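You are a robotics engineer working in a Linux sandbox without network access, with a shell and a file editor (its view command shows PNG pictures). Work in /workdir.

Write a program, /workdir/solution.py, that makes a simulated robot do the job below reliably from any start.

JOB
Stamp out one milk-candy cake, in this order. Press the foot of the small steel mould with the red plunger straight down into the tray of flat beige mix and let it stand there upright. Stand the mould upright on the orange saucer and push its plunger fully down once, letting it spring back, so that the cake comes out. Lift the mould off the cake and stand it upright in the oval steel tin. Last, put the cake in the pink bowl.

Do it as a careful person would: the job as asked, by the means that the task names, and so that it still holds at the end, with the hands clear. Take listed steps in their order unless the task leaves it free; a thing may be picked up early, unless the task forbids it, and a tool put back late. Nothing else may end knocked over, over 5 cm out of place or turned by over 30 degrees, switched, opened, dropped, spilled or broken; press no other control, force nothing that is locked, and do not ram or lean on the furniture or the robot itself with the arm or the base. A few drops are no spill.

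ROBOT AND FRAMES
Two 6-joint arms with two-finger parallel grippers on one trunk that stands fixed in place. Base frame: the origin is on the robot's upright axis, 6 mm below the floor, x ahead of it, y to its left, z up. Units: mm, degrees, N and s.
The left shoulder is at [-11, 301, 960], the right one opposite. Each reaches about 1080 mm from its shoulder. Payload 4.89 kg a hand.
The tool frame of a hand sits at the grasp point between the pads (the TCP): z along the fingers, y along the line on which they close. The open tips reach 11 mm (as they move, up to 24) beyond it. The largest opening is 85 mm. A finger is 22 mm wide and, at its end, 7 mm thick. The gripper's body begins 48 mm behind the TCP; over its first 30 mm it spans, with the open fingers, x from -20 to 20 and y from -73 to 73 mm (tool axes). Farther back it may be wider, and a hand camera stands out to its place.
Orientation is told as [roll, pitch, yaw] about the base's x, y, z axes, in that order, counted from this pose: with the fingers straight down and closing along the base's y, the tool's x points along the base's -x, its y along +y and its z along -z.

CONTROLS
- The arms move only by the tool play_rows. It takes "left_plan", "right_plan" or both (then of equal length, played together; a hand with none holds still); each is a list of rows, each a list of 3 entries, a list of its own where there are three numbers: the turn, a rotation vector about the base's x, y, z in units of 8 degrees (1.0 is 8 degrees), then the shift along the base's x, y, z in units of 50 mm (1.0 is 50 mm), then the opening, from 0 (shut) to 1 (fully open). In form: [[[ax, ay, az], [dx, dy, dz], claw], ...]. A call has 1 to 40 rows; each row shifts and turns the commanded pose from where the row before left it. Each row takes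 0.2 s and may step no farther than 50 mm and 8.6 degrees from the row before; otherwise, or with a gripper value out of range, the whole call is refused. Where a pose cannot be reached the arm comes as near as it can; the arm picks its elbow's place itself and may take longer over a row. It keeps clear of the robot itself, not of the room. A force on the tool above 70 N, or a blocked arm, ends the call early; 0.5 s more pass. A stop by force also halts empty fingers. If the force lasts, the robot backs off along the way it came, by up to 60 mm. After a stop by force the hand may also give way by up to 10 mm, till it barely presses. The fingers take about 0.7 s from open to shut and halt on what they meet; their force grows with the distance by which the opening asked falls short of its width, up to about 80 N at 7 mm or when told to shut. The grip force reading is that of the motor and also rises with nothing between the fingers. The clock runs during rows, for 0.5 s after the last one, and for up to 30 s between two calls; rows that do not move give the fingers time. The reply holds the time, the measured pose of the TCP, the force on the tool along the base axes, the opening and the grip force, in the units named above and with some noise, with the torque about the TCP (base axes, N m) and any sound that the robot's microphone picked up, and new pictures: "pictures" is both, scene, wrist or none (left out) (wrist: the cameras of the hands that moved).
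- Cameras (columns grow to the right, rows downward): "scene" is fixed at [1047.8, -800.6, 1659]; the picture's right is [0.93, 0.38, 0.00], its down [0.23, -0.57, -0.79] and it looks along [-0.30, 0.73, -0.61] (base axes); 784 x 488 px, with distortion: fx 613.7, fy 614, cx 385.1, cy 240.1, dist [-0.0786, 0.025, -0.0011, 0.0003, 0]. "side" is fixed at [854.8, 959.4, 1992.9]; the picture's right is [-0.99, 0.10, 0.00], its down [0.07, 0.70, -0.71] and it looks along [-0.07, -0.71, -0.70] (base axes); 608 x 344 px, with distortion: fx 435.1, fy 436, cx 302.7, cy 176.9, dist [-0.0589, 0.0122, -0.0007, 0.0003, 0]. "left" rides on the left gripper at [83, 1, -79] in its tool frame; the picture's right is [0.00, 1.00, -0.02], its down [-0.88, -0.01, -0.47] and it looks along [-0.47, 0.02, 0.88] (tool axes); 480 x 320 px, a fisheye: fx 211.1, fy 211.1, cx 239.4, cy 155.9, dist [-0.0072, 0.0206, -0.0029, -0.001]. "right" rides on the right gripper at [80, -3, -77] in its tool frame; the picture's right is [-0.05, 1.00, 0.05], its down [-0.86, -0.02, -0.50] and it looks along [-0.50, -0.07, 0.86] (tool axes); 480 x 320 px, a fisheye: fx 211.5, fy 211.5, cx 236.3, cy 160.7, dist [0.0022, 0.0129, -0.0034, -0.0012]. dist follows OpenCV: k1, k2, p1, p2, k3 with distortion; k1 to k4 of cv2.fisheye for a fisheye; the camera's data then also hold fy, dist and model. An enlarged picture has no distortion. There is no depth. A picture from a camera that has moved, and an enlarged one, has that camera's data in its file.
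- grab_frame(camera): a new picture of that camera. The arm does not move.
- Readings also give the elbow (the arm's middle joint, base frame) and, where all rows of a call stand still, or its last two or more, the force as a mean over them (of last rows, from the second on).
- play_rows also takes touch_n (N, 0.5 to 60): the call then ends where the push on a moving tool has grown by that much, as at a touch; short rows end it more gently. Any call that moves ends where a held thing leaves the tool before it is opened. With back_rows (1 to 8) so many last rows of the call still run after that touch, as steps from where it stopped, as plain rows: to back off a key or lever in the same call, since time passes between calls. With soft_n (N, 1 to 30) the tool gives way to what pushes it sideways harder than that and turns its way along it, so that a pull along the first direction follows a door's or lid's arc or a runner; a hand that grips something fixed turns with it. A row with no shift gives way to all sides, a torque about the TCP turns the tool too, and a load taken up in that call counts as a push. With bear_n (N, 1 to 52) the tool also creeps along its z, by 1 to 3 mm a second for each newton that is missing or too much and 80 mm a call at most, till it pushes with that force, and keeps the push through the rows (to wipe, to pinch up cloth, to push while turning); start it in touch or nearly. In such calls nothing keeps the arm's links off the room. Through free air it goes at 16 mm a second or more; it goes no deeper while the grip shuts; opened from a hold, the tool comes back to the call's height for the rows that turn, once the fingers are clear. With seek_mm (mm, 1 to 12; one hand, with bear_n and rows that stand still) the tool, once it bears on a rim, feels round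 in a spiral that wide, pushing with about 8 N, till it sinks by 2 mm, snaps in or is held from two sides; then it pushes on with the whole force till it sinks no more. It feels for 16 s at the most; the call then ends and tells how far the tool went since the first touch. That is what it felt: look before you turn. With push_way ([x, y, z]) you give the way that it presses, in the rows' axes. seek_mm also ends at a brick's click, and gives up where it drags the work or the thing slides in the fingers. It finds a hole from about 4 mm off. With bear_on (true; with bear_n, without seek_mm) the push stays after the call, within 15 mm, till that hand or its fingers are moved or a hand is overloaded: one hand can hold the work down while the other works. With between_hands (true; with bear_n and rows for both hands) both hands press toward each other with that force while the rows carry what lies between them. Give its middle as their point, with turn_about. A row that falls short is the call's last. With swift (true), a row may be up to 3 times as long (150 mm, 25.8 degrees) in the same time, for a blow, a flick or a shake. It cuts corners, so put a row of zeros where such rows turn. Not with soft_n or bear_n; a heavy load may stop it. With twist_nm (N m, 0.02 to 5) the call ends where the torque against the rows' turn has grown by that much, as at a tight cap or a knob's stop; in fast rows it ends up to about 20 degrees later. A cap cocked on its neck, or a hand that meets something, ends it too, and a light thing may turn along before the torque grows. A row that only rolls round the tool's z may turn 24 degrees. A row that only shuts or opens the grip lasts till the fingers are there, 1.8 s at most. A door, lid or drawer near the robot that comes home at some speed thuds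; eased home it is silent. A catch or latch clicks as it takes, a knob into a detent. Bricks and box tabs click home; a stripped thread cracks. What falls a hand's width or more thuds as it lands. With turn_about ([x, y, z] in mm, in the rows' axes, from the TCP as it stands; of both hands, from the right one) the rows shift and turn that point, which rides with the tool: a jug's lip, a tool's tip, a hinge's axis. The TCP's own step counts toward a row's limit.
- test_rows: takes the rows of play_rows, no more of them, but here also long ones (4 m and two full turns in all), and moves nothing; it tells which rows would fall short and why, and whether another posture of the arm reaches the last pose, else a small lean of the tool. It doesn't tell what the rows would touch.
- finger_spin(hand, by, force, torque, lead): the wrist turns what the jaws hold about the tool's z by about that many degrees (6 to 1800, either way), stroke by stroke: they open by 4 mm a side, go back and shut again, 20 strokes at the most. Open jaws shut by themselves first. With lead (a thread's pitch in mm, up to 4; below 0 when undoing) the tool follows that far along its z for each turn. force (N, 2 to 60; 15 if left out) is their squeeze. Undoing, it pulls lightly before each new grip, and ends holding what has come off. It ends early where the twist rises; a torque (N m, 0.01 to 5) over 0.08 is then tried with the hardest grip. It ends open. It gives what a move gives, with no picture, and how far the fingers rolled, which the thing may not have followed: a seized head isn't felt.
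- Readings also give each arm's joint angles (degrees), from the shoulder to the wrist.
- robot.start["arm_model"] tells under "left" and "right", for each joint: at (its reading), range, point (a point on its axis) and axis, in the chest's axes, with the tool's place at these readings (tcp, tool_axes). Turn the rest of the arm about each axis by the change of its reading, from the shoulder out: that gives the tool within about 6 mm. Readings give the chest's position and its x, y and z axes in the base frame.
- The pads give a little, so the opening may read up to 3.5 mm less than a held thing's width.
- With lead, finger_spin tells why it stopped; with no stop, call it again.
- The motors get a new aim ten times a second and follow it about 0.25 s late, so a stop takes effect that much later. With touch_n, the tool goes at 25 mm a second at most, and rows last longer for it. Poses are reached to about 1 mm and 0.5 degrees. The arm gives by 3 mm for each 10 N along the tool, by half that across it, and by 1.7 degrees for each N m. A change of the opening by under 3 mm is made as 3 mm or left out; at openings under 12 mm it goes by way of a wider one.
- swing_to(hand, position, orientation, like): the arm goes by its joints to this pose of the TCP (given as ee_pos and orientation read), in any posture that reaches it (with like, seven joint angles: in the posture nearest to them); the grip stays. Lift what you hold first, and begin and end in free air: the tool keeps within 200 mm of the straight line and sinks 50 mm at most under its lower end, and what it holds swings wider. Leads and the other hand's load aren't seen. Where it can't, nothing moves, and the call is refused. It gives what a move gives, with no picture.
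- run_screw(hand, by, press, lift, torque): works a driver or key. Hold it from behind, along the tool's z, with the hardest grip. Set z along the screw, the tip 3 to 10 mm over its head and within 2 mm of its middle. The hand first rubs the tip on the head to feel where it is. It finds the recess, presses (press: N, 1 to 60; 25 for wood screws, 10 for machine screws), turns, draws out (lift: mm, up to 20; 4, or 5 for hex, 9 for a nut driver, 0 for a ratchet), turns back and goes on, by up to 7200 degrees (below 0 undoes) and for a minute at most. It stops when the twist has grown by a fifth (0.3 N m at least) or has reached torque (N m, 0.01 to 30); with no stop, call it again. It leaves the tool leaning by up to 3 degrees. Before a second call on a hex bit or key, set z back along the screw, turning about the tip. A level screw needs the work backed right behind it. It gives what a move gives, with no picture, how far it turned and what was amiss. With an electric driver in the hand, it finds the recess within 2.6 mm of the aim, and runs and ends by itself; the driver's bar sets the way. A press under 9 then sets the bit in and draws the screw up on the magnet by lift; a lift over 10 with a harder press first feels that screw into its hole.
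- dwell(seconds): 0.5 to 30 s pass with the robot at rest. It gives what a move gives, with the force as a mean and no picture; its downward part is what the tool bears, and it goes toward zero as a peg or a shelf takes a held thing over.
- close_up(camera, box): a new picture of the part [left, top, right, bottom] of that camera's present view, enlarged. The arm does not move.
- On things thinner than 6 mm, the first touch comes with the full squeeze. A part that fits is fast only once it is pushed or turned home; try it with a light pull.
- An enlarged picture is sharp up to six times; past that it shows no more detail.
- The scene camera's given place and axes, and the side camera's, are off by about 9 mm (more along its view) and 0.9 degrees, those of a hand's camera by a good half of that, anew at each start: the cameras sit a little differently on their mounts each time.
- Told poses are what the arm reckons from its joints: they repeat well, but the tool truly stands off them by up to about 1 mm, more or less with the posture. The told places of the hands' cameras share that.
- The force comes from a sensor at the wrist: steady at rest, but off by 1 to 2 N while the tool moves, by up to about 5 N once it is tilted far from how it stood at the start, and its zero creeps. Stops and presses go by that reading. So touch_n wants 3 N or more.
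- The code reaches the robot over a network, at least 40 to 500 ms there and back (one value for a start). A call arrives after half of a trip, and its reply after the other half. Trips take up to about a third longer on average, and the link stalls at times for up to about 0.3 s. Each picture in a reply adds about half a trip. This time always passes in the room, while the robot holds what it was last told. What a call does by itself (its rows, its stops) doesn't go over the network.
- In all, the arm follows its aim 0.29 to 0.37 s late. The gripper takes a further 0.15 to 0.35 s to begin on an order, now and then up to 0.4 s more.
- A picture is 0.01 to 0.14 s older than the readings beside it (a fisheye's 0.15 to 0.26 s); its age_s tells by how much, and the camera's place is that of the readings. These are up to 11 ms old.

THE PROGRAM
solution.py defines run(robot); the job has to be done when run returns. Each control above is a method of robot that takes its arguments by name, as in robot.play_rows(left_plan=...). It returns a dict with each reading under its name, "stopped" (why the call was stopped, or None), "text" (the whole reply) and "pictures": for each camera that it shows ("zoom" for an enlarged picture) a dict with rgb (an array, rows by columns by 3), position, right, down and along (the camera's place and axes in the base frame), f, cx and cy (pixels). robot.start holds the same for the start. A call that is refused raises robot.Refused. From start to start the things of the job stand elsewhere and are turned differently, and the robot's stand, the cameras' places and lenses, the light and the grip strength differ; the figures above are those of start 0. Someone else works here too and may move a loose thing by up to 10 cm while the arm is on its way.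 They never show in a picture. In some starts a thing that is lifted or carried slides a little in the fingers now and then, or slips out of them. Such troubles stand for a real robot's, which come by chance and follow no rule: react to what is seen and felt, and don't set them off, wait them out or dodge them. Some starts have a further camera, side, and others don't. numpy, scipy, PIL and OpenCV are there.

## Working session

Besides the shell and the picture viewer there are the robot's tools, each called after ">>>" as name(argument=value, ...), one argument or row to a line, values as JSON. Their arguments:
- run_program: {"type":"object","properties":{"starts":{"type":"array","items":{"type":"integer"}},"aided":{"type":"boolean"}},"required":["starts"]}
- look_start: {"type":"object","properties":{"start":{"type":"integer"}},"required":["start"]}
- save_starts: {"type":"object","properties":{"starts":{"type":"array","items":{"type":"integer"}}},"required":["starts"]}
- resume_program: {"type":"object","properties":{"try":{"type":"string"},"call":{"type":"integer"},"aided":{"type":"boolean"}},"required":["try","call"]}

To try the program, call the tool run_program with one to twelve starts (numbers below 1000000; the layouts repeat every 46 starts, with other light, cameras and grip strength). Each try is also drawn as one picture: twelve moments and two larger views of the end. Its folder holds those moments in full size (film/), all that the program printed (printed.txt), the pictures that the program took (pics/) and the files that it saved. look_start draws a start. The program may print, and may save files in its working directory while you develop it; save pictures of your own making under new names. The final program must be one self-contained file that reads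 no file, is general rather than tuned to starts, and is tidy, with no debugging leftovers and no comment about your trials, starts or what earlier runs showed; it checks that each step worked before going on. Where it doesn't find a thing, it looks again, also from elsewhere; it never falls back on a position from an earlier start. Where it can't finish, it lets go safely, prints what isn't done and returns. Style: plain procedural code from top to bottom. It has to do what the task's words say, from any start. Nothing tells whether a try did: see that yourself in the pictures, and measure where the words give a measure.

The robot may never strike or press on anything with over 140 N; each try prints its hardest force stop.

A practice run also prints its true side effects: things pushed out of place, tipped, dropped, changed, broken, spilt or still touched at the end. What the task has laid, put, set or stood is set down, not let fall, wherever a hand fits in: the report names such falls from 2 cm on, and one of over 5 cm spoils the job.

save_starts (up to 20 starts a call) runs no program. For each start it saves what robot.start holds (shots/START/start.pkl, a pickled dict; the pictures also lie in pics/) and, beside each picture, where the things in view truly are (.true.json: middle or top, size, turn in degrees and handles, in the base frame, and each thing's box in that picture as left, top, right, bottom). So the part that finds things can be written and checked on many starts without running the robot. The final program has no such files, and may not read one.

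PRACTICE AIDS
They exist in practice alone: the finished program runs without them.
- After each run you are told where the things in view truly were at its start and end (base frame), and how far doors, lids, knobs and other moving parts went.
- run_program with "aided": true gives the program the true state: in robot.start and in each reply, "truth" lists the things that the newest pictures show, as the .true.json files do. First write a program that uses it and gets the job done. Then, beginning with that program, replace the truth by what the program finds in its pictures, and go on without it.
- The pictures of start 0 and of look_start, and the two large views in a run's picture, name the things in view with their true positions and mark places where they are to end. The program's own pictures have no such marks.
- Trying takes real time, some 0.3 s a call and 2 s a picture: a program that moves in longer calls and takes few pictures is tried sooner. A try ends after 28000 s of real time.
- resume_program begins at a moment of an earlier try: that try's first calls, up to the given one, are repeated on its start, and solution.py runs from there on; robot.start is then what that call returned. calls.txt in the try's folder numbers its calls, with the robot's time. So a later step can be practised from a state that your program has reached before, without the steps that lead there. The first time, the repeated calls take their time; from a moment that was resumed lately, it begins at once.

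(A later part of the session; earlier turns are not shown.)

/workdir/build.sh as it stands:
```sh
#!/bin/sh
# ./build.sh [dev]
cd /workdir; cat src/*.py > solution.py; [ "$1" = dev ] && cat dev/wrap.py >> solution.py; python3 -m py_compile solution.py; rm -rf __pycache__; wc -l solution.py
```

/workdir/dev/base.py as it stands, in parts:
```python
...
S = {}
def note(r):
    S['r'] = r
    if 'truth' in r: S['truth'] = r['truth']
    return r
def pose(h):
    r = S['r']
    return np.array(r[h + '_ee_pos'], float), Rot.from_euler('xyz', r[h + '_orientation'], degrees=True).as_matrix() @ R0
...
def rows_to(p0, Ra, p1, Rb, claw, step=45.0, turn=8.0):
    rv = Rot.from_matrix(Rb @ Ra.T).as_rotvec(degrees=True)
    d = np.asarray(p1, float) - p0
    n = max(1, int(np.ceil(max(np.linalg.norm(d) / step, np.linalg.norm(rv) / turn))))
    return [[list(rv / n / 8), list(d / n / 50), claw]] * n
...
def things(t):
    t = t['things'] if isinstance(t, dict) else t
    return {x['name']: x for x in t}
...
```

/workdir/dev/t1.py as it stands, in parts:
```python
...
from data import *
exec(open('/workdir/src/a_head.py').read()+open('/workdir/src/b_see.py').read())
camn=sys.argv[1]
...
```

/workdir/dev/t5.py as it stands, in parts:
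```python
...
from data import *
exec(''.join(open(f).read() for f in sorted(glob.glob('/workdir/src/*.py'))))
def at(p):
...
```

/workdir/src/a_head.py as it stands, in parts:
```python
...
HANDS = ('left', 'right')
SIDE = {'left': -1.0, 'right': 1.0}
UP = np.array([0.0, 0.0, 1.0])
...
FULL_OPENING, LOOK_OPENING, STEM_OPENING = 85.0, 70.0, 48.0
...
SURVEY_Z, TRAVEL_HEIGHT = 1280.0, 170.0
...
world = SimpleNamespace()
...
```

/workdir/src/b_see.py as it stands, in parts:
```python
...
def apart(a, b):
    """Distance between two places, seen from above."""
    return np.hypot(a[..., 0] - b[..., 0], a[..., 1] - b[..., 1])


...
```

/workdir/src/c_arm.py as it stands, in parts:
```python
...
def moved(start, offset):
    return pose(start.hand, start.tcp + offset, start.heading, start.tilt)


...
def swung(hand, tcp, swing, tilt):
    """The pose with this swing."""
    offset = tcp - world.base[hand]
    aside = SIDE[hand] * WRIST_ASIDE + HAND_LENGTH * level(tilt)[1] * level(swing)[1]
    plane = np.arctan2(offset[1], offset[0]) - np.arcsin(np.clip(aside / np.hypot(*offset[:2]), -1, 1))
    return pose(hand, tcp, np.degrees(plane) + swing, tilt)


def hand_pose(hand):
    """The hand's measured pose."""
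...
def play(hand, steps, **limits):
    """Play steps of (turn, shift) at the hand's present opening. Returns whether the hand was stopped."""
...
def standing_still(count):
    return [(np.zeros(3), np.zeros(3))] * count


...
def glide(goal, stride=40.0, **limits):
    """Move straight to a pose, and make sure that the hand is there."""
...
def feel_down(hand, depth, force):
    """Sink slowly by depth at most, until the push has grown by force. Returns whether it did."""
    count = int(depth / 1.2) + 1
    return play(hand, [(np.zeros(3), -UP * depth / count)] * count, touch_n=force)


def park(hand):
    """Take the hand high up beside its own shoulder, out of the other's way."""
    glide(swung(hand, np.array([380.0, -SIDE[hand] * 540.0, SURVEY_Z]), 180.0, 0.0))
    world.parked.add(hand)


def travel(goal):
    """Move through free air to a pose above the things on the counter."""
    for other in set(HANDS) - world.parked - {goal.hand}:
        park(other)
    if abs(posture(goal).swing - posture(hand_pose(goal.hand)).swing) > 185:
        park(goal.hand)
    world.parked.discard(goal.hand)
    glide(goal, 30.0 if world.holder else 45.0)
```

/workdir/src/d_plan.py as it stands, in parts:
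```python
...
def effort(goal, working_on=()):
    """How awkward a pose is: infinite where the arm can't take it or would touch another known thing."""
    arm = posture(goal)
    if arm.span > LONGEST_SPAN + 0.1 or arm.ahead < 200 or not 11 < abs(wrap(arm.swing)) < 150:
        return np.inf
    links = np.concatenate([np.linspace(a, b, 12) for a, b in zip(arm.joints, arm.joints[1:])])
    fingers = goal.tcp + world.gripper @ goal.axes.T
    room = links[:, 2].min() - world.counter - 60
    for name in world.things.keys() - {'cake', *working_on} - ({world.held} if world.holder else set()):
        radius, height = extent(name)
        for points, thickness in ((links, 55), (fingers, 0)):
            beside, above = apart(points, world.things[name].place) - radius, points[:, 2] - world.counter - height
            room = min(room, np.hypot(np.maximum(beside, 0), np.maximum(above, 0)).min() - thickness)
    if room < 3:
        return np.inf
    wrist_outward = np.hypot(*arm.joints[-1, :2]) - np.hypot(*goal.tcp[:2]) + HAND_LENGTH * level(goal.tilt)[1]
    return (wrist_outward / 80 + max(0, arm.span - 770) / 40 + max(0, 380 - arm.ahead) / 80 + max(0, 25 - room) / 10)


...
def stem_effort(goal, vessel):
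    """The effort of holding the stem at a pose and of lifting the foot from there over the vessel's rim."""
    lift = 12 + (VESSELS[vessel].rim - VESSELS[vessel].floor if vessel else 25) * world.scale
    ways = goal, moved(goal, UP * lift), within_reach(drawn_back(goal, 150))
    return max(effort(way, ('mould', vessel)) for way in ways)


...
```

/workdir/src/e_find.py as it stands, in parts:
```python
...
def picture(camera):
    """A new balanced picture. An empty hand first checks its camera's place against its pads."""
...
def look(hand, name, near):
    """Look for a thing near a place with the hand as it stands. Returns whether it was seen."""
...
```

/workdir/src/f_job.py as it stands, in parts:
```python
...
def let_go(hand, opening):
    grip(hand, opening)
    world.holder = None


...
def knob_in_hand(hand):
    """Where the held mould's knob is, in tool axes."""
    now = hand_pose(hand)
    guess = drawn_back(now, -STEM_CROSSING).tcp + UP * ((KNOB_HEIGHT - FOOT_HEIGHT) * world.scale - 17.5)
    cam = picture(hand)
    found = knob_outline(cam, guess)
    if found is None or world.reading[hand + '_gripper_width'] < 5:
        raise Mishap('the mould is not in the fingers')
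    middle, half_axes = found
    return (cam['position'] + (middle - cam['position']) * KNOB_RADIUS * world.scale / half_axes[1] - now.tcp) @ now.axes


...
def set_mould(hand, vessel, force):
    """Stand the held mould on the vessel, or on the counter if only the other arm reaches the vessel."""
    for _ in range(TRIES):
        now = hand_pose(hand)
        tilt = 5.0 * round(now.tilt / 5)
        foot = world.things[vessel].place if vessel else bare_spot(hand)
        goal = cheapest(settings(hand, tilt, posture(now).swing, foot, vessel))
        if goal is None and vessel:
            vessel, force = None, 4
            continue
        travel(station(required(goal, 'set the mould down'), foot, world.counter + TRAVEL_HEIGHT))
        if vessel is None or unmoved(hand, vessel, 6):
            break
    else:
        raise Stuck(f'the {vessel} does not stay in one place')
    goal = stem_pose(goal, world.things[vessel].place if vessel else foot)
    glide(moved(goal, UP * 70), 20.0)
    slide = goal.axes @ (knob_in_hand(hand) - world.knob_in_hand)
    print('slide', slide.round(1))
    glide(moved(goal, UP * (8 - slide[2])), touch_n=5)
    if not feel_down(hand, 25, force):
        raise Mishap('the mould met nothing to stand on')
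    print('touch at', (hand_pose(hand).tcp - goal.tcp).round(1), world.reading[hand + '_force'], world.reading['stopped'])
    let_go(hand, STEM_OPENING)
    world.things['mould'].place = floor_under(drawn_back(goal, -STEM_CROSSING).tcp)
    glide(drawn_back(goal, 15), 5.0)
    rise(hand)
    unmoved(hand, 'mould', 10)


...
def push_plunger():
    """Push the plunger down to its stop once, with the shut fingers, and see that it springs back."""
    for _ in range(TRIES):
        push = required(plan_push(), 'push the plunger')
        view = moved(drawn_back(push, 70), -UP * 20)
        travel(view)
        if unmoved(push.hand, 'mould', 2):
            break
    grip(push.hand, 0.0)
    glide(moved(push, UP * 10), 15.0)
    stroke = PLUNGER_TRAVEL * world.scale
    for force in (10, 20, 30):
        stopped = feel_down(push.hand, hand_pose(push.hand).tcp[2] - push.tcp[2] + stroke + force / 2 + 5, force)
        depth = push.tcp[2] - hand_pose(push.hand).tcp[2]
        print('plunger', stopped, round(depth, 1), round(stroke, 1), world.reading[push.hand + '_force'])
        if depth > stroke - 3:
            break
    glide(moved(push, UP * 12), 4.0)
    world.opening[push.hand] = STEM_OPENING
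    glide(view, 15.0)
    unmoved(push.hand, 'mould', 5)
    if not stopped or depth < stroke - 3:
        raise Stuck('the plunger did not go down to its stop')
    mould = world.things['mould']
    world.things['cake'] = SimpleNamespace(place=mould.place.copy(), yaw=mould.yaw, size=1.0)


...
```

View /workdir/runs/009_start0/film.png

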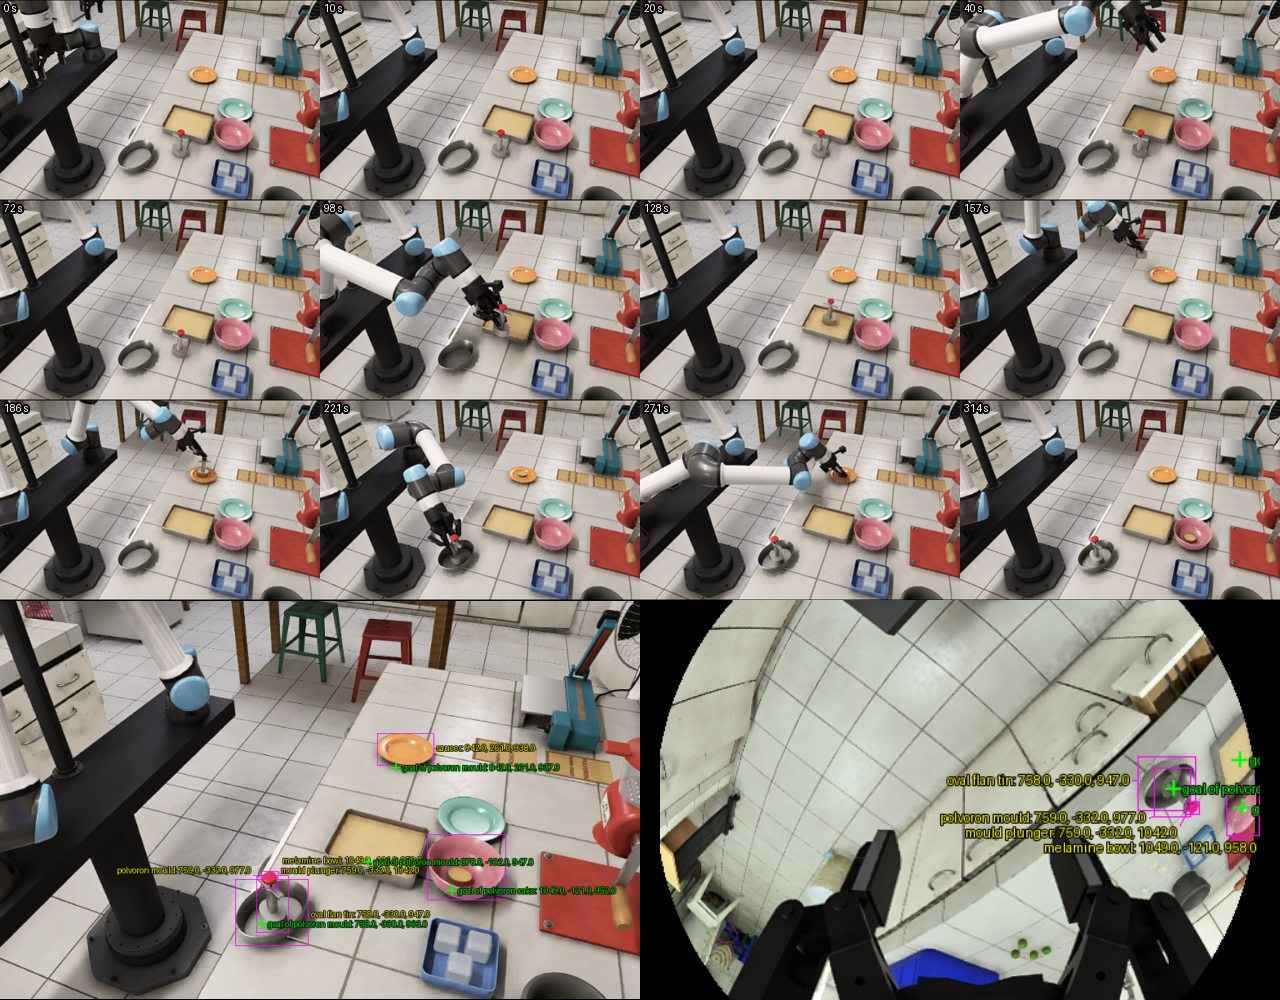

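```bash
cd /workdir && tail -3 runs/009_start23/moves.txt | cut -c1-700; grep -E '^(4[89]|5[01]|8[3-9]) ' runs/009_start0/moves.txt | cut -c1-520; cat > dev/e6.py <<'E'
def run(robot):
    note(robot.start); h='left'; S[h]=0
    note(robot.dwell(seconds=0.5)); p,R=pose(h)
    for d in [6,8,9,10,12,14,16,17,18,19,20,21,22,23,24,25,26,27,28,24,20,16,12,0]:
        q=p-[0,0,d]; r=note(robot.play_rows(left_plan=rows_to(*pose(h),q,R,0,2)+[[[0,0,0],[0,0,0],0]]*3, pictures='wrist'))
        T=things(r['truth'])
        print(d,r['left_ee_pos'][2],r['left_force'],T.get('mould plunger',{}).get('now'),[n for n in T if 'cake' in n])
E
cat dev/base.py dev/e6.py > solution.py
```

```text
25 t64.7 left n40 [255.7, -176.2, 1279.4] [0.1, 35.5, 163.1] F[-1.5, -1.7, -0.8] w70.3 gf0.0 q[69.8, 8.4, 0.0, 73.3, 105.1, 117.5, -132.9] None ['left hand out of reach, approached as far as the arm can: row 40 (row 40: the arm would meet the other arm; short by 19.0 mm and 4.0 degrees)']
26 t65.8 left n11 [255.7, -176.0, 1279.4] [0.1, 35.5, 163.1] F[-1.4, -1.9, -0.5] w70.3 gf0.0 q[69.8, 8.4, 0.0, 73.4, 105.1, 117.5, -132.9] None ['left hand out of reach, approached as far as the arm can: row 1 (row 1: the arm would meet the other arm; short by 19.0 mm and 4.0 degrees)']
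27 t66.9 left n7 [255.7, -176.0, 1279.4] [0.1, 35.5, 163.1] F[-1.5, -1.7, -1.0] w70.3 gf0.0 q[69.8, 8.4, 0.0, 73.4, 105.1, 117.5, -132.9] None ['left hand out of reach, approached as far as the arm can: row 1 (row 1: the arm would meet the other arm; short by 38.0 mm and 8.0 degrees)']
48 t108.1 right n4 [867.1, -98.4, 1009.7] [-0.2, 44.9, 176.8] F[-1.4, 0.1, 0.9] w18.6 gf79.8 q[16.6, 40.8, 0.0, 74.7, 158.7, 103.6, -165.7] None []
49 t111.3 right n21 [867.1, -98.3, 1002.1] [-0.1, 45.2, 176.9] F[-1.7, 0.1, 2.9] w18.6 gf79.7 q[16.7, 41.3, 0.0, 75.2, 160.0, 103.8, -165.8] stopped in row 13 (right hand): the force on the tool changed by as much as was asked; the commanded pose now lies on the row's line, as far along as the tool got []
50 t113.5 right n4 [867.1, -98.3, 1002.1] [-0.1, 45.2, 176.9] F[-1.3, 0.3, 2.0] w47.9 gf0.1 q[16.7, 41.3, 0.0, 75.2, 160.0, 103.8, -165.8] None []
51 t115.3 right n5 [857.0, -98.1, 1012.1] [0.2, 44.7, 176.6] F[-0.8, 0.2, 1.4] w47.9 gf0.0 q[17.1, 39.6, 0.0, 76.3, 158.7, 104.5, -165.1] None []
84 t178.0 left n4 [786.8, 236.1, 1099.0] [0.2, 44.8, -156.5] F[0.6, -1.2, -1.6] w0.0 gf55.1 q[11.4, 23.0, 0.0, 88.5, 150.8, 113.6, -153.8] None []
85 t180.0 left n6 [831.8, 255.4, 1079.4] [-0.6, 45.3, -157.0] F[0.9, -0.8, -1.4] w0.0 gf55.3 q[9.1, 28.7, 0.0, 83.4, 152.4, 112.7, -156.1] None []
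86 t185.6 left n28 [831.5, 254.8, 1059.1] [-0.3, 45.5, -156.8] F[1.9, -1.1, 1.5] w0.0 gf69.2 q[9.1, 29.8, 0.0, 85.1, 155.5, 112.7, -156.0] stopped in row 25 (left hand): the force on the tool changed by as much as was asked; the commanded pose now lies on the row's line, as far along as the tool got ['heard: click']
87 t188.0 left n8 [832.3, 255.1, 1080.2] [-0.3, 44.5, -156.8] F[1.0, -1.8, -1.6] w0.0 gf54.8 q[9.0, 28.7, 0.0, 82.8, 151.1, 112.2, -155.8] None []
88 t189.3 left n3 [831.8, 256.3, 1081.5] [0.4, 45.0, -156.3] F[1.0, -1.1, -1.6] w0.0 gf54.3 q[8.8, 28.5, 0.0, 83.4, 152.2, 112.0, -155.8] None []
89 t191.3 left n6 [786.7, 234.8, 1098.8] [-0.2, 45.1, -156.5] F[1.7, -1.0, -0.8] w47.5 gf0.0 q[11.7, 23.2, 0.0, 88.4, 150.8, 114.3, -153.5] None []
```

>>> resume_program(
  try="009_start0",
  call=85,
  aided=true,
)

```text
start 0: the program ran to its end; ended at 227 s after 25 calls; force stops 0; side effects: polvoron mould plunger is still touched; picture: runs/010_start0/film.png
truly, at the start (base frame, mm): polvoron mould middle [887.0, -245.0, 973.0], turned 172.0 degrees; polvoron mix top [878.0, -102.0, 947.0], turned -180.0 degrees; saucer middle [842.0, 261.0, 938.0], turned 79.0 degrees; mould plunger middle [887.0, -245.0, 1038.0], slid to -0.0 (shut 0.0, open 13.0); oval flan tin middle [758.0, -330.0, 947.0], turned -111.0 degrees; melamine bowl middle [1050.0, -121.0, 958.0], turned -169.0 degrees
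truly, at the end (base frame, mm): polvoron mould middle [843.0, 262.0, 978.0], turned -158.0 degrees; polvoron mix top [878.0, -102.0, 947.0], turned -180.0 degrees; saucer middle [842.0, 261.0, 938.0], turned 79.0 degrees; mould plunger middle [843.0, 262.0, 1043.0], slid to 0.2 (shut 0.0, open 13.0); oval flan tin middle [758.0, -330.0, 947.0], turned -111.0 degrees; melamine bowl middle [1050.0, -121.0, 958.0], turned -169.0 degrees; lined paper pouch middle [1083.0, 355.0, 929.0], its own corners [[1002.0, 404.0, 929.0], [1007.0, 299.0, 929.0], [1165.0, 306.0, 929.0], [1160.0, 411.0, 929.0]], 100% lying open; saucer middle [1039.0, 55.0, 938.0], turned -177.0 degrees; baking cabinet right drawer middle [849.0, 281.0, 717.0], slid to 0.0 (shut 0.0, open 345.0); soup sachet middle [786.0, 220.0, 693.0], turned -88.0 degrees; tray of polvoron mix middle [878.0, -102.0, 944.0], turned -180.0 degrees; sealer time dial middle [1165.0, 456.0, 968.0], turned to 0.0 degrees (shut 0.0, open 240.0); spoon middle [784.0, 44.0, 692.0], turned 1.0 degrees
truly, parts that move: mould plunger slides from 0 (shut) to 13 (open) mm: -0 at the start, -0 to 12.7 on the way, 0.2 at the end; ice crusher lid turns from 0 (shut) to 110 (open) degrees: -0 at the start, -0 to -0 on the way, -0 at the end; bowl cabinet left drawer slides from 0 (shut) to 345 (open) mm: 63.3 at the start, 63.3 to 63.3 on the way, 63.3 at the end; bowl cabinet right drawer slides from 0 (shut) to 345 (open) mm: 0 at the start, 0 to 0 on the way, 0 at the end; baking cabinet right drawer slides from 0 (shut) to 345 (open) mm: 0 at the start, 0 to 0 on the way, 0 at the end; sealer time dial turns from 0 (shut) to 240 (open) degrees: 0 at the start, 0 to 0 on the way, 0 at the end
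6 1073.4 [0.4, -1.0, -0.9] -0.0 []
8 1071.4 [1.1, -1.2, -1.1] -0.0 []
9 1070.6 [1.0, -1.5, -0.4] 0.7 []
10 1069.8 [1.3, -1.7, -0.3] 1.6 []
12 1067.3 [0.8, -1.3, -0.1] 3.9 []
14 1065.5 [1.0, -1.8, 0.2] 5.5 []
16 1063.4 [1.1, -1.1, 0.6] 7.7 []
17 1062.9 [1.2, -1.0, 0.8] 8.2 []
18 1061.2 [0.9, -1.2, 1.5] 9.8 []
19 1059.8 [0.9, -1.0, 1.6] 11.2 []
20 1059.7 [0.7, -1.0, 1.7] 11.2 []
21 1058.8 [0.9, -0.9, 2.2] 12.5 []
22 1058.1 [2.0, -1.2, 3.2] 12.7 []
23 1058.0 [0.3, -1.4, 5.4] 12.7 []
24 1057.8 [2.6, -1.0, 10.3] 12.7 []
25 1057.7 [0.9, -1.1, 15.3] 12.7 []
26 1057.6 [1.7, -2.5, 21.8] 12.7 []
27 1057.5 [1.5, -0.7, 29.9] 12.7 []
28 1057.3 [0.5, -0.9, 40.4] 12.7 []
24 1057.3 [1.2, -3.0, 43.4] 12.7 []
20 1057.4 [1.2, -3.2, 40.3] 12.7 []
16 1057.6 [1.3, -1.2, 30.3] 12.7 []
12 1058.1 [0.3, -2.0, 14.3] 12.7 []
0 1071.1 [1.1, -1.5, -0.9] 0.2 []
```

```bash
cd /workdir && python3 - <<'E'
def sub(f,a,b):
    s=open(f).read(); assert s.count(a)==1,(f,a,s.count(a)); open(f,'w').write(s.replace(a,b))
sub('src/c_arm.py','''def park(hand):
    """Take the hand high up beside its own shoulder, out of the other's way."""
    glide(swung(hand, np.array([380.0, -SIDE[hand] * 540.0, SURVEY_Z]), 180.0, 0.0))
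''','''def press(hand):
    """From a light touch, press down for a moment with the 10 N or so that the arm's give makes of 5 mm."""
    play(hand, [(np.zeros(3), -2.5 * UP)] * 2 + standing_still(5) + [(np.zeros(3), 2.5 * UP)] * 2)


def parking_place(hand):
    return np.array([330.0, -SIDE[hand] * 600.0, SURVEY_Z])


def park(hand):
    """Take the hand high up beside its own shoulder, out of the other's way."""
    glide(swung(hand, parking_place(hand), 180.0, 0.0))
''')
sub('src/d_plan.py','''    if room < 3:
        return np.inf
''','''    other = OTHER_HAND[goal.hand]
    other_arm = np.linspace(world.base[other], parking_place(other), 4)
    arms_apart = apart(np.r_[links, [goal.tcp]], other_arm[:, None]).min()
    if room < 3 or arms_apart < 300:
        return np.inf
''')
sub('src/d_plan.py','''    return (wrist_outward / 80 + max(0, arm.span - 770) / 40 + max(0, 380 - arm.ahead) / 80 + max(0, 25 - room) / 10)
''','''    excesses = (arm.span - 770) / 40, (380 - arm.ahead) / 80, (25 - room) / 10, (420 - arms_apart) / 60
    return wrist_outward / 80 + np.maximum(excesses, 0).sum()
''')
sub('src/a_head.py',"SIDE = {","OTHER_HAND = {'left': 'right', 'right': 'left'}\nSIDE = {")
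sub('src/c_arm.py','''    for other in set(HANDS) - world.parked - {goal.hand}:
        park(other)
''','''    if OTHER_HAND[goal.hand] not in world.parked:
        park(OTHER_HAND[goal.hand])
''')
sub('src/f_job.py','''    let_go(hand, STEM_OPENING)
    world.things''','''    if vessel == 'tray':
        press(hand)
    let_go(hand, STEM_OPENING)
    world.things''')
sub('src/f_job.py',", world.reading['stopped'])\n    if vessel",")\n    if vessel")
s=open('src/f_job.py').read()
i=s.index('    for force in (10, 20, 30):'); j=s.index('    glide(moved(push, UP * 12), 4.0)')
s=s[:i]+'''    stopped = feel_down(push.hand, stroke + 30, 20)
    depth = push.tcp[2] - hand_pose(push.hand).tcp[2]
    print('plunger', stopped, round(depth, 1), round(stroke, 1), world.reading[push.hand + '_force'], 'click' in world.reading['text'])
    press(push.hand)
'''+s[j:]
s=s.replace("""20.0)
    picture(hand)
    glide(goal, 4.0""","""20.0)
    look(hand, 'bowl', before)
    glide(goal, 4.0""")
s=s.replace("""    slide = goal.axes""","""    if vessel: keep = world.things[vessel]; look(hand, vessel, foot); world.things[vessel] = keep
    slide = goal.axes""")
open('src/f_job.py','w').write(s)
E
cat > dev/sub.py <<'E'
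def sub(f,a,b):
    f='/workdir/src/'+f+'.py'; s=open(f).read(); assert s.count(a)==1,(f,a,s.count(a)); open(f,'w').write(s.replace(a,b))
def fn(f,name,new):
    import re
    f='/workdir/src/'+f+'.py'; s=open(f).read(); i=s.index('def '+name+'('); m=re.search(r'\n\n\n(?=def |# ---)',s[i:]); j=i+m.end() if m else len(s)
    new=new.strip('\n'); s=s[:i]+(new+'\n\n\n' if new else '')+s[j:]; open(f,'w').write(s.rstrip('\n')+'\n')
E
./build.sh dev
```

```text
1208 solution.py
```

>>> run_program(
  starts=[1,2,3,4,5,6,7,17,23,25],
  aided=true,
)

```text
start 1: the program ran to its end; ended at 113 s after 57 calls; force stops 0; side effects: none; picture: runs/011_start1/film.png
truly, at the start (base frame, mm): polvoron mould middle [604.0, -120.0, 859.0], turned 163.0 degrees; polvoron mix top [754.0, 121.0, 835.0], turned 174.0 degrees; saucer middle [781.0, 411.0, 827.0], turned -95.0 degrees; mould plunger middle [604.0, -120.0, 915.0], slid to -0.0 (shut 0.0, open 11.0); oval flan tin middle [675.0, -376.0, 836.0], turned -149.0 degrees; melamine bowl middle [899.0, 70.0, 845.0], turned -168.0 degrees; garlic clove middle [827.0, -272.0, 825.0], turned -34.0 degrees
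truly, at the end (base frame, mm): polvoron mould middle [604.0, -120.0, 859.0], turned 163.0 degrees; polvoron mix top [754.0, 121.0, 835.0], turned 174.0 degrees; saucer middle [781.0, 411.0, 827.0], turned -95.0 degrees; mould plunger middle [604.0, -120.0, 915.0], slid to -0.0 (shut 0.0, open 11.0); oval flan tin middle [675.0, -376.0, 836.0], turned -149.0 degrees; melamine bowl middle [899.0, 70.0, 845.0], turned -168.0 degrees; tray of polvoron mix middle [754.0, 121.0, 833.0], turned 174.0 degrees; garlic clove middle [827.0, -272.0, 825.0], turned -34.0 degrees; ice block middle [889.0, -68.0, 840.0], turned 159.0 degrees; garlic clove middle [853.0, -233.0, 826.0], turned -86.0 degrees; bowl cabinet right drawer middle [713.0, -165.0, 633.0], slid to 0.0 (shut 0.0, open 304.0); ice block middle [894.0, -117.0, 840.0], turned 159.0 degrees
truly, parts that move: mould plunger slides from 0 (shut) to 11 (open) mm: -0 at the start, -0 to -0 on the way, -0 at the end; bowl cabinet right drawer slides from 0 (shut) to 304 (open) mm: 0 at the start, 0 to 0 on the way, 0 at the end

start 2: the program ran to its end; ended at 373 s after 156 calls; force stops 0; side effects: none; picture: runs/011_start2/film.png
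truly, at the start (base frame, mm): polvoron mould middle [674.0, -44.0, 991.0], turned -126.0 degrees; polvoron mix top [814.0, 1.0, 964.0], turned 174.0 degrees; saucer middle [791.0, 453.0, 955.0], turned -22.0 degrees; mould plunger middle [674.0, -44.0, 1057.0], slid to -0.0 (shut 0.0, open 13.0); oval flan tin middle [796.0, -230.0, 965.0], turned 40.0 degrees; melamine bowl middle [991.0, -4.0, 975.0], turned 170.0 degrees
truly, at the end (base frame, mm): polvoron mould middle [798.0, -232.0, 995.0], turned -109.0 degrees; polvoron mix top [814.0, 1.0, 964.0], turned 174.0 degrees; saucer middle [791.0, 453.0, 955.0], turned -22.0 degrees; mould plunger middle [798.0, -232.0, 1061.0], slid to -0.0 (shut 0.0, open 13.0); oval flan tin middle [796.0, -230.0, 965.0], turned 40.0 degrees; melamine bowl middle [991.0, -4.0, 975.0], turned 170.0 degrees
truly, parts that move: mould plunger slides from 0 (shut) to 13 (open) mm: -0 at the start, -0 to 12.9 on the way, -0 at the end; ice crusher lid turns from 0 (shut) to 110 (open) degrees: -0 at the start, -0 to -0 on the way, -0 at the end; bowl cabinet left drawer slides from 0 (shut) to 352 (open) mm: 0 at the start, 0 to 0 on the way, 0 at the end; bowl cabinet right drawer slides from 0 (shut) to 352 (open) mm: 68.2 at the start, 68.2 to 68.2 on the way, 68.2 at the end; baking cabinet right drawer slides from 0 (shut) to 352 (open) mm: 0 at the start, 0 to 0 on the way, 0 at the end; sealer time dial turns from 0 (shut) to 240 (open) degrees: 0 at the start, 0 to 0 on the way, 0 at the end; baking cabinet left drawer slides from 0 (shut) to 352 (open) mm: 0 at the start, 0 to 0 on the way, 0 at the end; ice crusher crank turns from 0 (shut) to 360 (open) degrees: 0 at the start, 0 to 0 on the way, 0 at the end

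start 3: the program ran to its end; ended at 143 s after 82 calls; force stops 0; side effects: none; picture: runs/011_start3/film.png
truly, at the start (base frame, mm): polvoron mould middle [761.0, -18.0, 973.0], turned -8.0 degrees; polvoron mix top [749.0, 203.0, 946.0], turned 173.0 degrees; saucer middle [862.0, 568.0, 937.0], turned 128.0 degrees; mould plunger middle [761.0, -18.0, 1037.0], slid to -0.0 (shut 0.0, open 13.0); oval flan tin middle [735.0, -233.0, 947.0], turned -10.0 degrees; melamine bowl middle [911.0, 146.0, 958.0], turned 171.0 degrees
truly, at the end (base frame, mm): polvoron mould middle [746.0, 183.0, 992.0], turned 19.0 degrees; polvoron mix top [749.0, 203.0, 946.0], turned 173.0 degrees; saucer middle [862.0, 568.0, 937.0], turned 128.0 degrees; mould plunger middle [746.0, 183.0, 1056.0], slid to -0.0 (shut 0.0, open 13.0); oval flan tin middle [735.0, -233.0, 947.0], turned -10.0 degrees; melamine bowl middle [911.0, 146.0, 958.0], turned 171.0 degrees; tray of polvoron mix middle [749.0, 203.0, 944.0], turned 173.0 degrees; ice block middle [909.0, -3.0, 949.0], turned -154.0 degrees; saucer middle [922.0, 318.0, 937.0], turned 174.0 degrees; ice block middle [955.0, 20.0, 949.0], turned -154.0 degrees; ice tub middle [943.0, -13.0, 943.0], turned -154.0 degrees; ice block middle [955.0, -38.0, 949.0], turned -154.0 degrees; bowl cabinet left drawer middle [831.0, 164.0, 717.0], slid to 0.0 (shut 0.0, open 344.0)
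truly, parts that move: mould plunger slides from 0 (shut) to 13 (open) mm: -0 at the start, -0 to -0 on the way, -0 at the end; bowl cabinet right drawer slides from 0 (shut) to 344 (open) mm: 0 at the start, 0 to 0 on the way, 0 at the end; bowl cabinet left drawer slides from 0 (shut) to 344 (open) mm: 0 at the start, 0 to 0 on the way, 0 at the end; baking cabinet right drawer slides from 0 (shut) to 344 (open) mm: 0 at the start, 0 to 0 on the way, 0 at the end

start 4: the program ran to its end; ended at 239 s after 99 calls; force stops 0; side effects: none; picture: runs/011_start4/film.png
truly, at the start (base frame, mm): polvoron mould middle [809.0, -47.0, 962.0], turned -118.0 degrees; polvoron mix top [746.0, 145.0, 936.0], turned 172.0 degrees; saucer middle [675.0, 444.0, 927.0], turned 153.0 degrees; mould plunger middle [809.0, -47.0, 1027.0], slid to -0.0 (shut 0.0, open 13.0); oval flan tin middle [810.0, -359.0, 936.0], turned 119.0 degrees; melamine bowl middle [915.0, 138.0, 947.0], turned -174.0 degrees; tray of polvoron mix middle [746.0, 145.0, 933.0], turned 172.0 degrees
truly, at the end (base frame, mm): polvoron mould middle [674.0, 447.0, 968.0], turned -32.0 degrees; polvoron mix top [746.0, 145.0, 936.0], turned 172.0 degrees; saucer middle [674.0, 444.0, 927.0], turned 153.0 degrees; mould plunger middle [674.0, 447.0, 1032.0], slid to -0.0 (shut 0.0, open 13.0); oval flan tin middle [810.0, -359.0, 936.0], turned 119.0 degrees; melamine bowl middle [915.0, 138.0, 947.0], turned -174.0 degrees; tray of polvoron mix middle [746.0, 145.0, 933.0], turned 172.0 degrees; saucer middle [897.0, 295.0, 927.0], turned -174.0 degrees; baking cabinet right drawer middle [762.0, 456.0, 705.0], slid to 0.0 (shut 0.0, open 346.0); lined paper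 pouch middle [991.0, 544.0, 918.0], its own corners [[907.0, 589.0, 918.0], [918.0, 483.0, 918.0], [1076.0, 500.0, 918.0], [1065.0, 605.0, 918.0]], 100% lying open
truly, parts that move: mould plunger slides from 0 (shut) to 13 (open) mm: -0 at the start, -0 to 9.2 on the way, -0 at the end; bowl cabinet left drawer slides from 0 (shut) to 346 (open) mm: 0 at the start, 0 to 0 on the way, 0 at the end; bowl cabinet right drawer slides from 0 (shut) to 346 (open) mm: 0 at the start, 0 to 0 on the way, 0 at the end; baking cabinet right drawer slides from 0 (shut) to 346 (open) mm: 0 at the start, 0 to 0 on the way, 0 at the end; baking cabinet left drawer slides from 0 (shut) to 346 (open) mm: 27.9 at the start, 27.9 to 27.9 on the way, 27.9 at the end

start 5: the program ran to its end; ended at 74 s after 49 calls; force stops 0; side effects: none; picture: runs/011_start5/film.png
truly, at the start (base frame, mm): polvoron mould middle [943.0, 20.0, 963.0], turned 26.0 degrees; polvoron mix top [631.0, 333.0, 937.0], turned -125.0 degrees; saucer middle [493.0, 492.0, 928.0], turned -124.0 degrees; mould plunger middle [943.0, 20.0, 1028.0], slid to -0.0 (shut 0.0, open 13.0); oval flan tin middle [1000.0, 142.0, 937.0], turned 111.0 degrees; melamine bowl middle [949.0, 530.0, 948.0], turned 15.0 degrees; tray of polvoron mix middle [631.0, 333.0, 934.0], turned -125.0 degrees; saucer middle [677.0, 541.0, 928.0], turned -140.0 degrees
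truly, at the end (base frame, mm): polvoron mould middle [943.0, 20.0, 963.0], turned 26.0 degrees; polvoron mix top [631.0, 333.0, 937.0], turned -125.0 degrees; saucer middle [493.0, 492.0, 928.0], turned -124.0 degrees; mould plunger middle [943.0, 20.0, 1028.0], slid to -0.0 (shut 0.0, open 13.0); oval flan tin middle [1000.0, 142.0, 937.0], turned 111.0 degrees; melamine bowl middle [949.0, 530.0, 948.0], turned 15.0 degrees; ice block middle [899.0, 315.0, 942.0], turned -133.0 degrees; ice block middle [950.0, 300.0, 942.0], turned -133.0 degrees; garlic clove middle [1074.0, 204.0, 926.0], turned -22.0 degrees; ice tub middle [932.0, 317.0, 934.0], turned -133.0 degrees; drinking glass middle [1174.0, 74.0, 962.0], turned -102.0 degrees; ice block middle [931.0, 350.0, 942.0], turned -133.0 degrees; bowl cabinet right drawer middle [910.0, 81.0, 706.0], slid to 56.1 (shut 0.0, open 346.0); tray of polvoron mix middle [631.0, 333.0, 934.0], turned -125.0 degrees; garlic clove middle [1119.0, 240.0, 926.0], turned -89.0 degrees; garlic clove middle [1187.0, 164.0, 926.0], turned 32.0 degrees
truly, parts that move: mould plunger slides from 0 (shut) to 13 (open) mm: -0 at the start, -0 to -0 on the way, -0 at the end; ice crusher lid turns from 0 (shut) to 110 (open) degrees: -0 at the start, -0 to -0 on the way, -0 at the end; ice crusher crank turns from 0 (shut) to 360 (open) degrees: 0 at the start, 0 to 0 on the way, 0 at the end; bowl cabinet right drawer slides from 0 (shut) to 346 (open) mm: 56.1 at the start, 56.1 to 56.1 on the way, 56.1 at the end

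start 6: the program ran to its end; ended at 178 s after 89 calls; force stops 0; side effects: none; picture: runs/011_start6/film.png
truly, at the start (base frame, mm): polvoron mould middle [929.0, -421.0, 966.0], turned -43.0 degrees; polvoron mix top [775.0, -100.0, 939.0], turned -162.0 degrees; saucer middle [831.0, 276.0, 931.0], turned -161.0 degrees; mould plunger middle [929.0, -421.0, 1030.0], slid to -0.0 (shut 0.0, open 13.0); oval flan tin middle [767.0, -397.0, 940.0], turned -120.0 degrees; melamine bowl middle [1017.0, -138.0, 950.0], turned -99.0 degrees
truly, at the end (base frame, mm): polvoron mould middle [830.0, 279.0, 971.0], turned 17.0 degrees; polvoron mix top [775.0, -100.0, 939.0], turned -162.0 degrees; saucer middle [831.0, 276.0, 931.0], turned -161.0 degrees; mould plunger middle [830.0, 279.0, 1035.0], slid to -0.0 (shut 0.0, open 13.0); oval flan tin middle [767.0, -397.0, 940.0], turned -120.0 degrees; melamine bowl middle [1017.0, -138.0, 950.0], turned -99.0 degrees; saucer middle [924.0, 36.0, 931.0], turned -179.0 degrees; lined paper pouch middle [1051.0, 275.0, 921.0], its own corners [[971.0, 326.0, 921.0], [973.0, 221.0, 921.0], [1131.0, 225.0, 921.0], [1128.0, 330.0, 921.0]], 100% lying open; baking cabinet right drawer middle [817.0, 206.0, 710.0], slid to 0.0 (shut 0.0, open 344.0); tray of polvoron mix middle [775.0, -100.0, 937.0], turned -162.0 degrees; sealer time dial middle [1134.0, 374.0, 960.0], turned to 0.0 degrees (shut 0.0, open 240.0); soup sachet middle [746.0, 263.0, 686.0], turned -85.0 degrees; soup sachet middle [754.0, 133.0, 686.0], turned -107.0 degrees
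truly, parts that move: mould plunger slides from 0 (shut) to 13 (open) mm: -0 at the start, -0 to 12.6 on the way, -0 at the end; ice crusher lid turns from 0 (shut) to 110 (open) degrees: -0 at the start, -0 to -0 on the way, -0 at the end; bowl cabinet right drawer slides from 0 (shut) to 344 (open) mm: 0 at the start, 0 to 0 on the way, 0 at the end; bowl cabinet left drawer slides from 0 (shut) to 344 (open) mm: 32 at the start, 32 to 32 on the way, 32 at the end; baking cabinet right drawer slides from 0 (shut) to 344 (open) mm: 0 at the start, 0 to 0 on the way, 0 at the end; sealer time dial turns from 0 (shut) to 240 (open) degrees: 0 at the start, 0 to 0 on the way, 0 at the end; baking cabinet left drawer slides from 0 (shut) to 344 (open) mm: 0 at the start, 0 to 0 on the way, 0 at the end

start 7: the program ran to its end; ended at 78 s after 50 calls; force stops 0; side effects: none; picture: runs/011_start7/film.png
truly, at the start (base frame, mm): polvoron mould middle [637.0, -203.0, 883.0], turned 171.0 degrees; polvoron mix top [691.0, 119.0, 859.0], turned -169.0 degrees; saucer middle [648.0, 269.0, 850.0], turned -73.0 degrees; mould plunger middle [637.0, -203.0, 942.0], slid to -0.0 (shut 0.0, open 12.0); oval flan tin middle [732.0, -327.0, 859.0], turned 68.0 degrees; melamine bowl middle [927.0, 81.0, 869.0], turned -13.0 degrees; tray of polvoron mix middle [691.0, 119.0, 856.0], turned -169.0 degrees; saucer middle [834.0, 248.0, 850.0], turned -180.0 degrees
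truly, at the end (base frame, mm): polvoron mould middle [637.0, -203.0, 883.0], turned 171.0 degrees; polvoron mix top [691.0, 119.0, 859.0], turned -169.0 degrees; saucer middle [648.0, 269.0, 850.0], turned -73.0 degrees; mould plunger middle [637.0, -203.0, 942.0], slid to -0.0 (shut 0.0, open 12.0); oval flan tin middle [732.0, -327.0, 859.0], turned 68.0 degrees; melamine bowl middle [927.0, 81.0, 869.0], turned -13.0 degrees; ice block middle [770.0, -71.0, 863.0], turned 123.0 degrees; ice tub middle [789.0, -59.0, 855.0], turned 123.0 degrees; ice block middle [795.0, -29.0, 863.0], turned 123.0 degrees; ice block middle [818.0, -66.0, 863.0], turned 123.0 degrees; tray of polvoron mix middle [691.0, 119.0, 856.0], turned -169.0 degrees; garlic clove middle [844.0, -282.0, 849.0], turned -36.0 degrees; garlic clove middle [886.0, -320.0, 849.0], turned -2.0 degrees; bowl cabinet right drawer middle [735.0, -211.0, 648.0], slid to 0.0 (shut 0.0, open 316.0); garlic clove middle [958.0, -190.0, 849.0], turned -134.0 degrees; drinking glass middle [813.0, -421.0, 882.0], turned 121.0 degrees
truly, parts that move: mould plunger slides from 0 (shut) to 12 (open) mm: -0 at the start, -0 to -0 on the way, -0 at the end; ice crusher lid turns from 0 (shut) to 110 (open) degrees: -0 at the start, -0 to -0 on the way, -0 at the end; bowl cabinet right drawer slides from 0 (shut) to 316 (open) mm: 0 at the start, 0 to 0 on the way, 0 at the end

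start 17: the program ran to its end; ended at 377 s after 173 calls; force stops 0; side effects: none; picture: runs/011_start17/film.png
truly, at the start (base frame, mm): polvoron mould middle [724.0, -249.0, 959.0], turned -153.0 degrees; polvoron mix top [783.0, -6.0, 932.0], turned -166.0 degrees; saucer middle [852.0, 325.0, 924.0], turned 15.0 degrees; mould plunger middle [724.0, -249.0, 1023.0], slid to -0.0 (shut 0.0, open 13.0); oval flan tin middle [801.0, -566.0, 933.0], turned -130.0 degrees; melamine bowl middle [979.0, -45.0, 943.0], turned 178.0 degrees
truly, at the end (base frame, mm): polvoron mould middle [805.0, -567.0, 963.0], turned -133.0 degrees; polvoron mix top [783.0, -6.0, 932.0], turned -166.0 degrees; saucer middle [852.0, 325.0, 924.0], turned 15.0 degrees; mould plunger middle [805.0, -567.0, 1027.0], slid to -0.0 (shut 0.0, open 13.0); oval flan tin middle [801.0, -566.0, 933.0], turned -130.0 degrees; melamine bowl middle [979.0, -45.0, 943.0], turned 178.0 degrees
truly, parts that move: mould plunger slides from 0 (shut) to 13 (open) mm: -0 at the start, -0 to 12.6 on the way, -0 at the end; bowl cabinet left drawer slides from 0 (shut) to 344 (open) mm: 0 at the start, 0 to 0 on the way, 0 at the end; bowl cabinet right drawer slides from 0 (shut) to 344 (open) mm: 0 at the start, 0 to 0 on the way, 0 at the end; baking cabinet right drawer slides from 0 (shut) to 344 (open) mm: 0 at the start, 0 to 0 on the way, 0 at the end; sealer time dial turns from 0 (shut) to 240 (open) degrees: 0 at the start, 0 to 0 on the way, 0 at the end; baking cabinet left drawer slides from 0 (shut) to 344 (open) mm: 0 at the start, 0 to 0 on the way, 0 at the end; ice crusher lid turns from 0 (shut) to 110 (open) degrees: -0 at the start, -0 to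 -0 on the way, -0 at the end; ice crusher crank turns from 0 (shut) to 360 (open) degrees: 0 at the start, 0 to 0 on the way, 0 at the end

start 23: the program ran to its end; ended at 300 s after 145 calls; force stops 0; side effects: none; picture: runs/011_start23/film.png
truly, at the start (base frame, mm): polvoron mould middle [318.0, -1143.0, 849.0], turned 13.0 degrees; polvoron mix top [315.0, -943.0, 826.0], turned -166.0 degrees; saucer middle [403.0, -584.0, 818.0], turned 66.0 degrees; mould plunger middle [318.0, -1143.0, 906.0], slid to -0.0 (shut 0.0, open 11.0); oval flan tin middle [286.0, -1439.0, 826.0], turned -91.0 degrees; melamine bowl middle [618.0, -1039.0, 836.0], turned -4.0 degrees; sealer arm middle [813.0, -379.0, 993.0], turned to -0.0 degrees (shut 0.0, open 50.0); lined paper pouch middle [635.0, -626.0, 810.0], its own corners [[569.0, -575.0, 810.0], [562.0, -668.0, 810.0], [702.0, -678.0, 810.0], [709.0, -585.0, 810.0]], 100% lying open; sealer time dial middle [718.0, -546.0, 844.0], turned to 0.0 degrees (shut 0.0, open 240.0)
truly, at the end (base frame, mm): polvoron mould middle [286.0, -1438.0, 853.0], turned 83.0 degrees; polvoron mix top [315.0, -943.0, 826.0], turned -166.0 degrees; saucer middle [403.0, -584.0, 818.0], turned 66.0 degrees; mould plunger middle [286.0, -1438.0, 910.0], slid to -0.0 (shut 0.0, open 11.0); oval flan tin middle [286.0, -1439.0, 826.0], turned -91.0 degrees; melamine bowl middle [618.0, -1039.0, 836.0], turned -4.0 degrees
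truly, parts that move: mould plunger slides from 0 (shut) to 11 (open) mm: -0 at the start, -0 to 11.2 on the way, -0 at the end; sealer arm turns from 0 (shut) to 50 (open) degrees: -0 at the start, -0 to -0 on the way, -0 at the end; sealer time dial turns from 0 (shut) to 240 (open) degrees: 0 at the start, 0 to 0 on the way, 0 at the end; ice crusher lid turns from 0 (shut) to 110 (open) degrees: -0 at the start, -0 to -0 on the way, -0 at the end; ice crusher crank turns from 0 (shut) to 360 (open) degrees: 0 at the start, 0 to 0 on the way, 0 at the end; bowl cabinet left drawer slides from 0 (shut) to 306 (open) mm: 0 at the start, 0 to 0 on the way, 0 at the end; bowl cabinet right drawer slides from 0 (shut) to 306 (open) mm: 53.8 at the start, 53.8 to 53.8 on the way, 53.8 at the end; baking cabinet right drawer slides from 0 (shut) to 306 (open) mm: 0 at the start, 0 to 0 on the way, 0 at the end

start 25: the program ran to its end; ended at 515 s after 176 calls; force stops 0; side effects: polvoron mould is still touched; picture: runs/011_start25/film.png
truly, at the start (base frame, mm): polvoron mould middle [838.0, -165.0, 973.0], turned -149.0 degrees; polvoron mix top [851.0, 26.0, 946.0], turned 163.0 degrees; saucer middle [822.0, 385.0, 937.0], turned 78.0 degrees; mould plunger middle [838.0, -165.0, 1037.0], slid to -0.0 (shut 0.0, open 13.0); oval flan tin middle [792.0, -358.0, 947.0], turned 79.0 degrees; melamine bowl middle [1012.0, -25.0, 957.0], turned 166.0 degrees
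truly, at the end (base frame, mm): polvoron mould middle [698.0, -141.0, 1268.0], turned -65.0 degrees; polvoron mix top [851.0, 26.0, 946.0], turned 163.0 degrees; saucer middle [822.0, 385.0, 937.0], turned 78.0 degrees; mould plunger middle [697.0, -140.0, 1333.0], slid to -0.0 (shut 0.0, open 13.0); oval flan tin middle [792.0, -358.0, 947.0], turned 79.0 degrees; melamine bowl middle [1012.0, -25.0, 957.0], turned 166.0 degrees; tray of polvoron mix middle [851.0, 26.0, 944.0], turned 163.0 degrees; ice block middle [967.0, -195.0, 950.0], turned 174.0 degrees
truly, parts that move: mould plunger slides from 0 (shut) to 13 (open) mm: -0 at the start, -0 to 12.7 on the way, -0 at the end; ice crusher lid turns from 0 (shut) to 110 (open) degrees: -0 at the start, -0 to -0 on the way, -0 at the end; bowl cabinet left drawer slides from 0 (shut) to 347 (open) mm: 0 at the start, 0 to 0 on the way, 0 at the end; bowl cabinet right drawer slides from 0 (shut) to 347 (open) mm: 0 at the start, 0 to 0 on the way, 0 at the end; ice crusher crank turns from 0 (shut) to 360 (open) degrees: 0 at the start, 0 to 0 on the way, 0 at the end; baking cabinet right drawer slides from 0 (shut) to 347 (open) mm: 33.5 at the start, 33.5 to 33.5 on the way, 33.5 at the end; sealer time dial turns from 0 (shut) to 240 (open) degrees: 0 at the start, 0 to 0 on the way, 0 at the end; baking cabinet left drawer slides from 0 (shut) to 347 (open) mm: 0 at the start, 0 to 0 on the way, 0 at the end
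```

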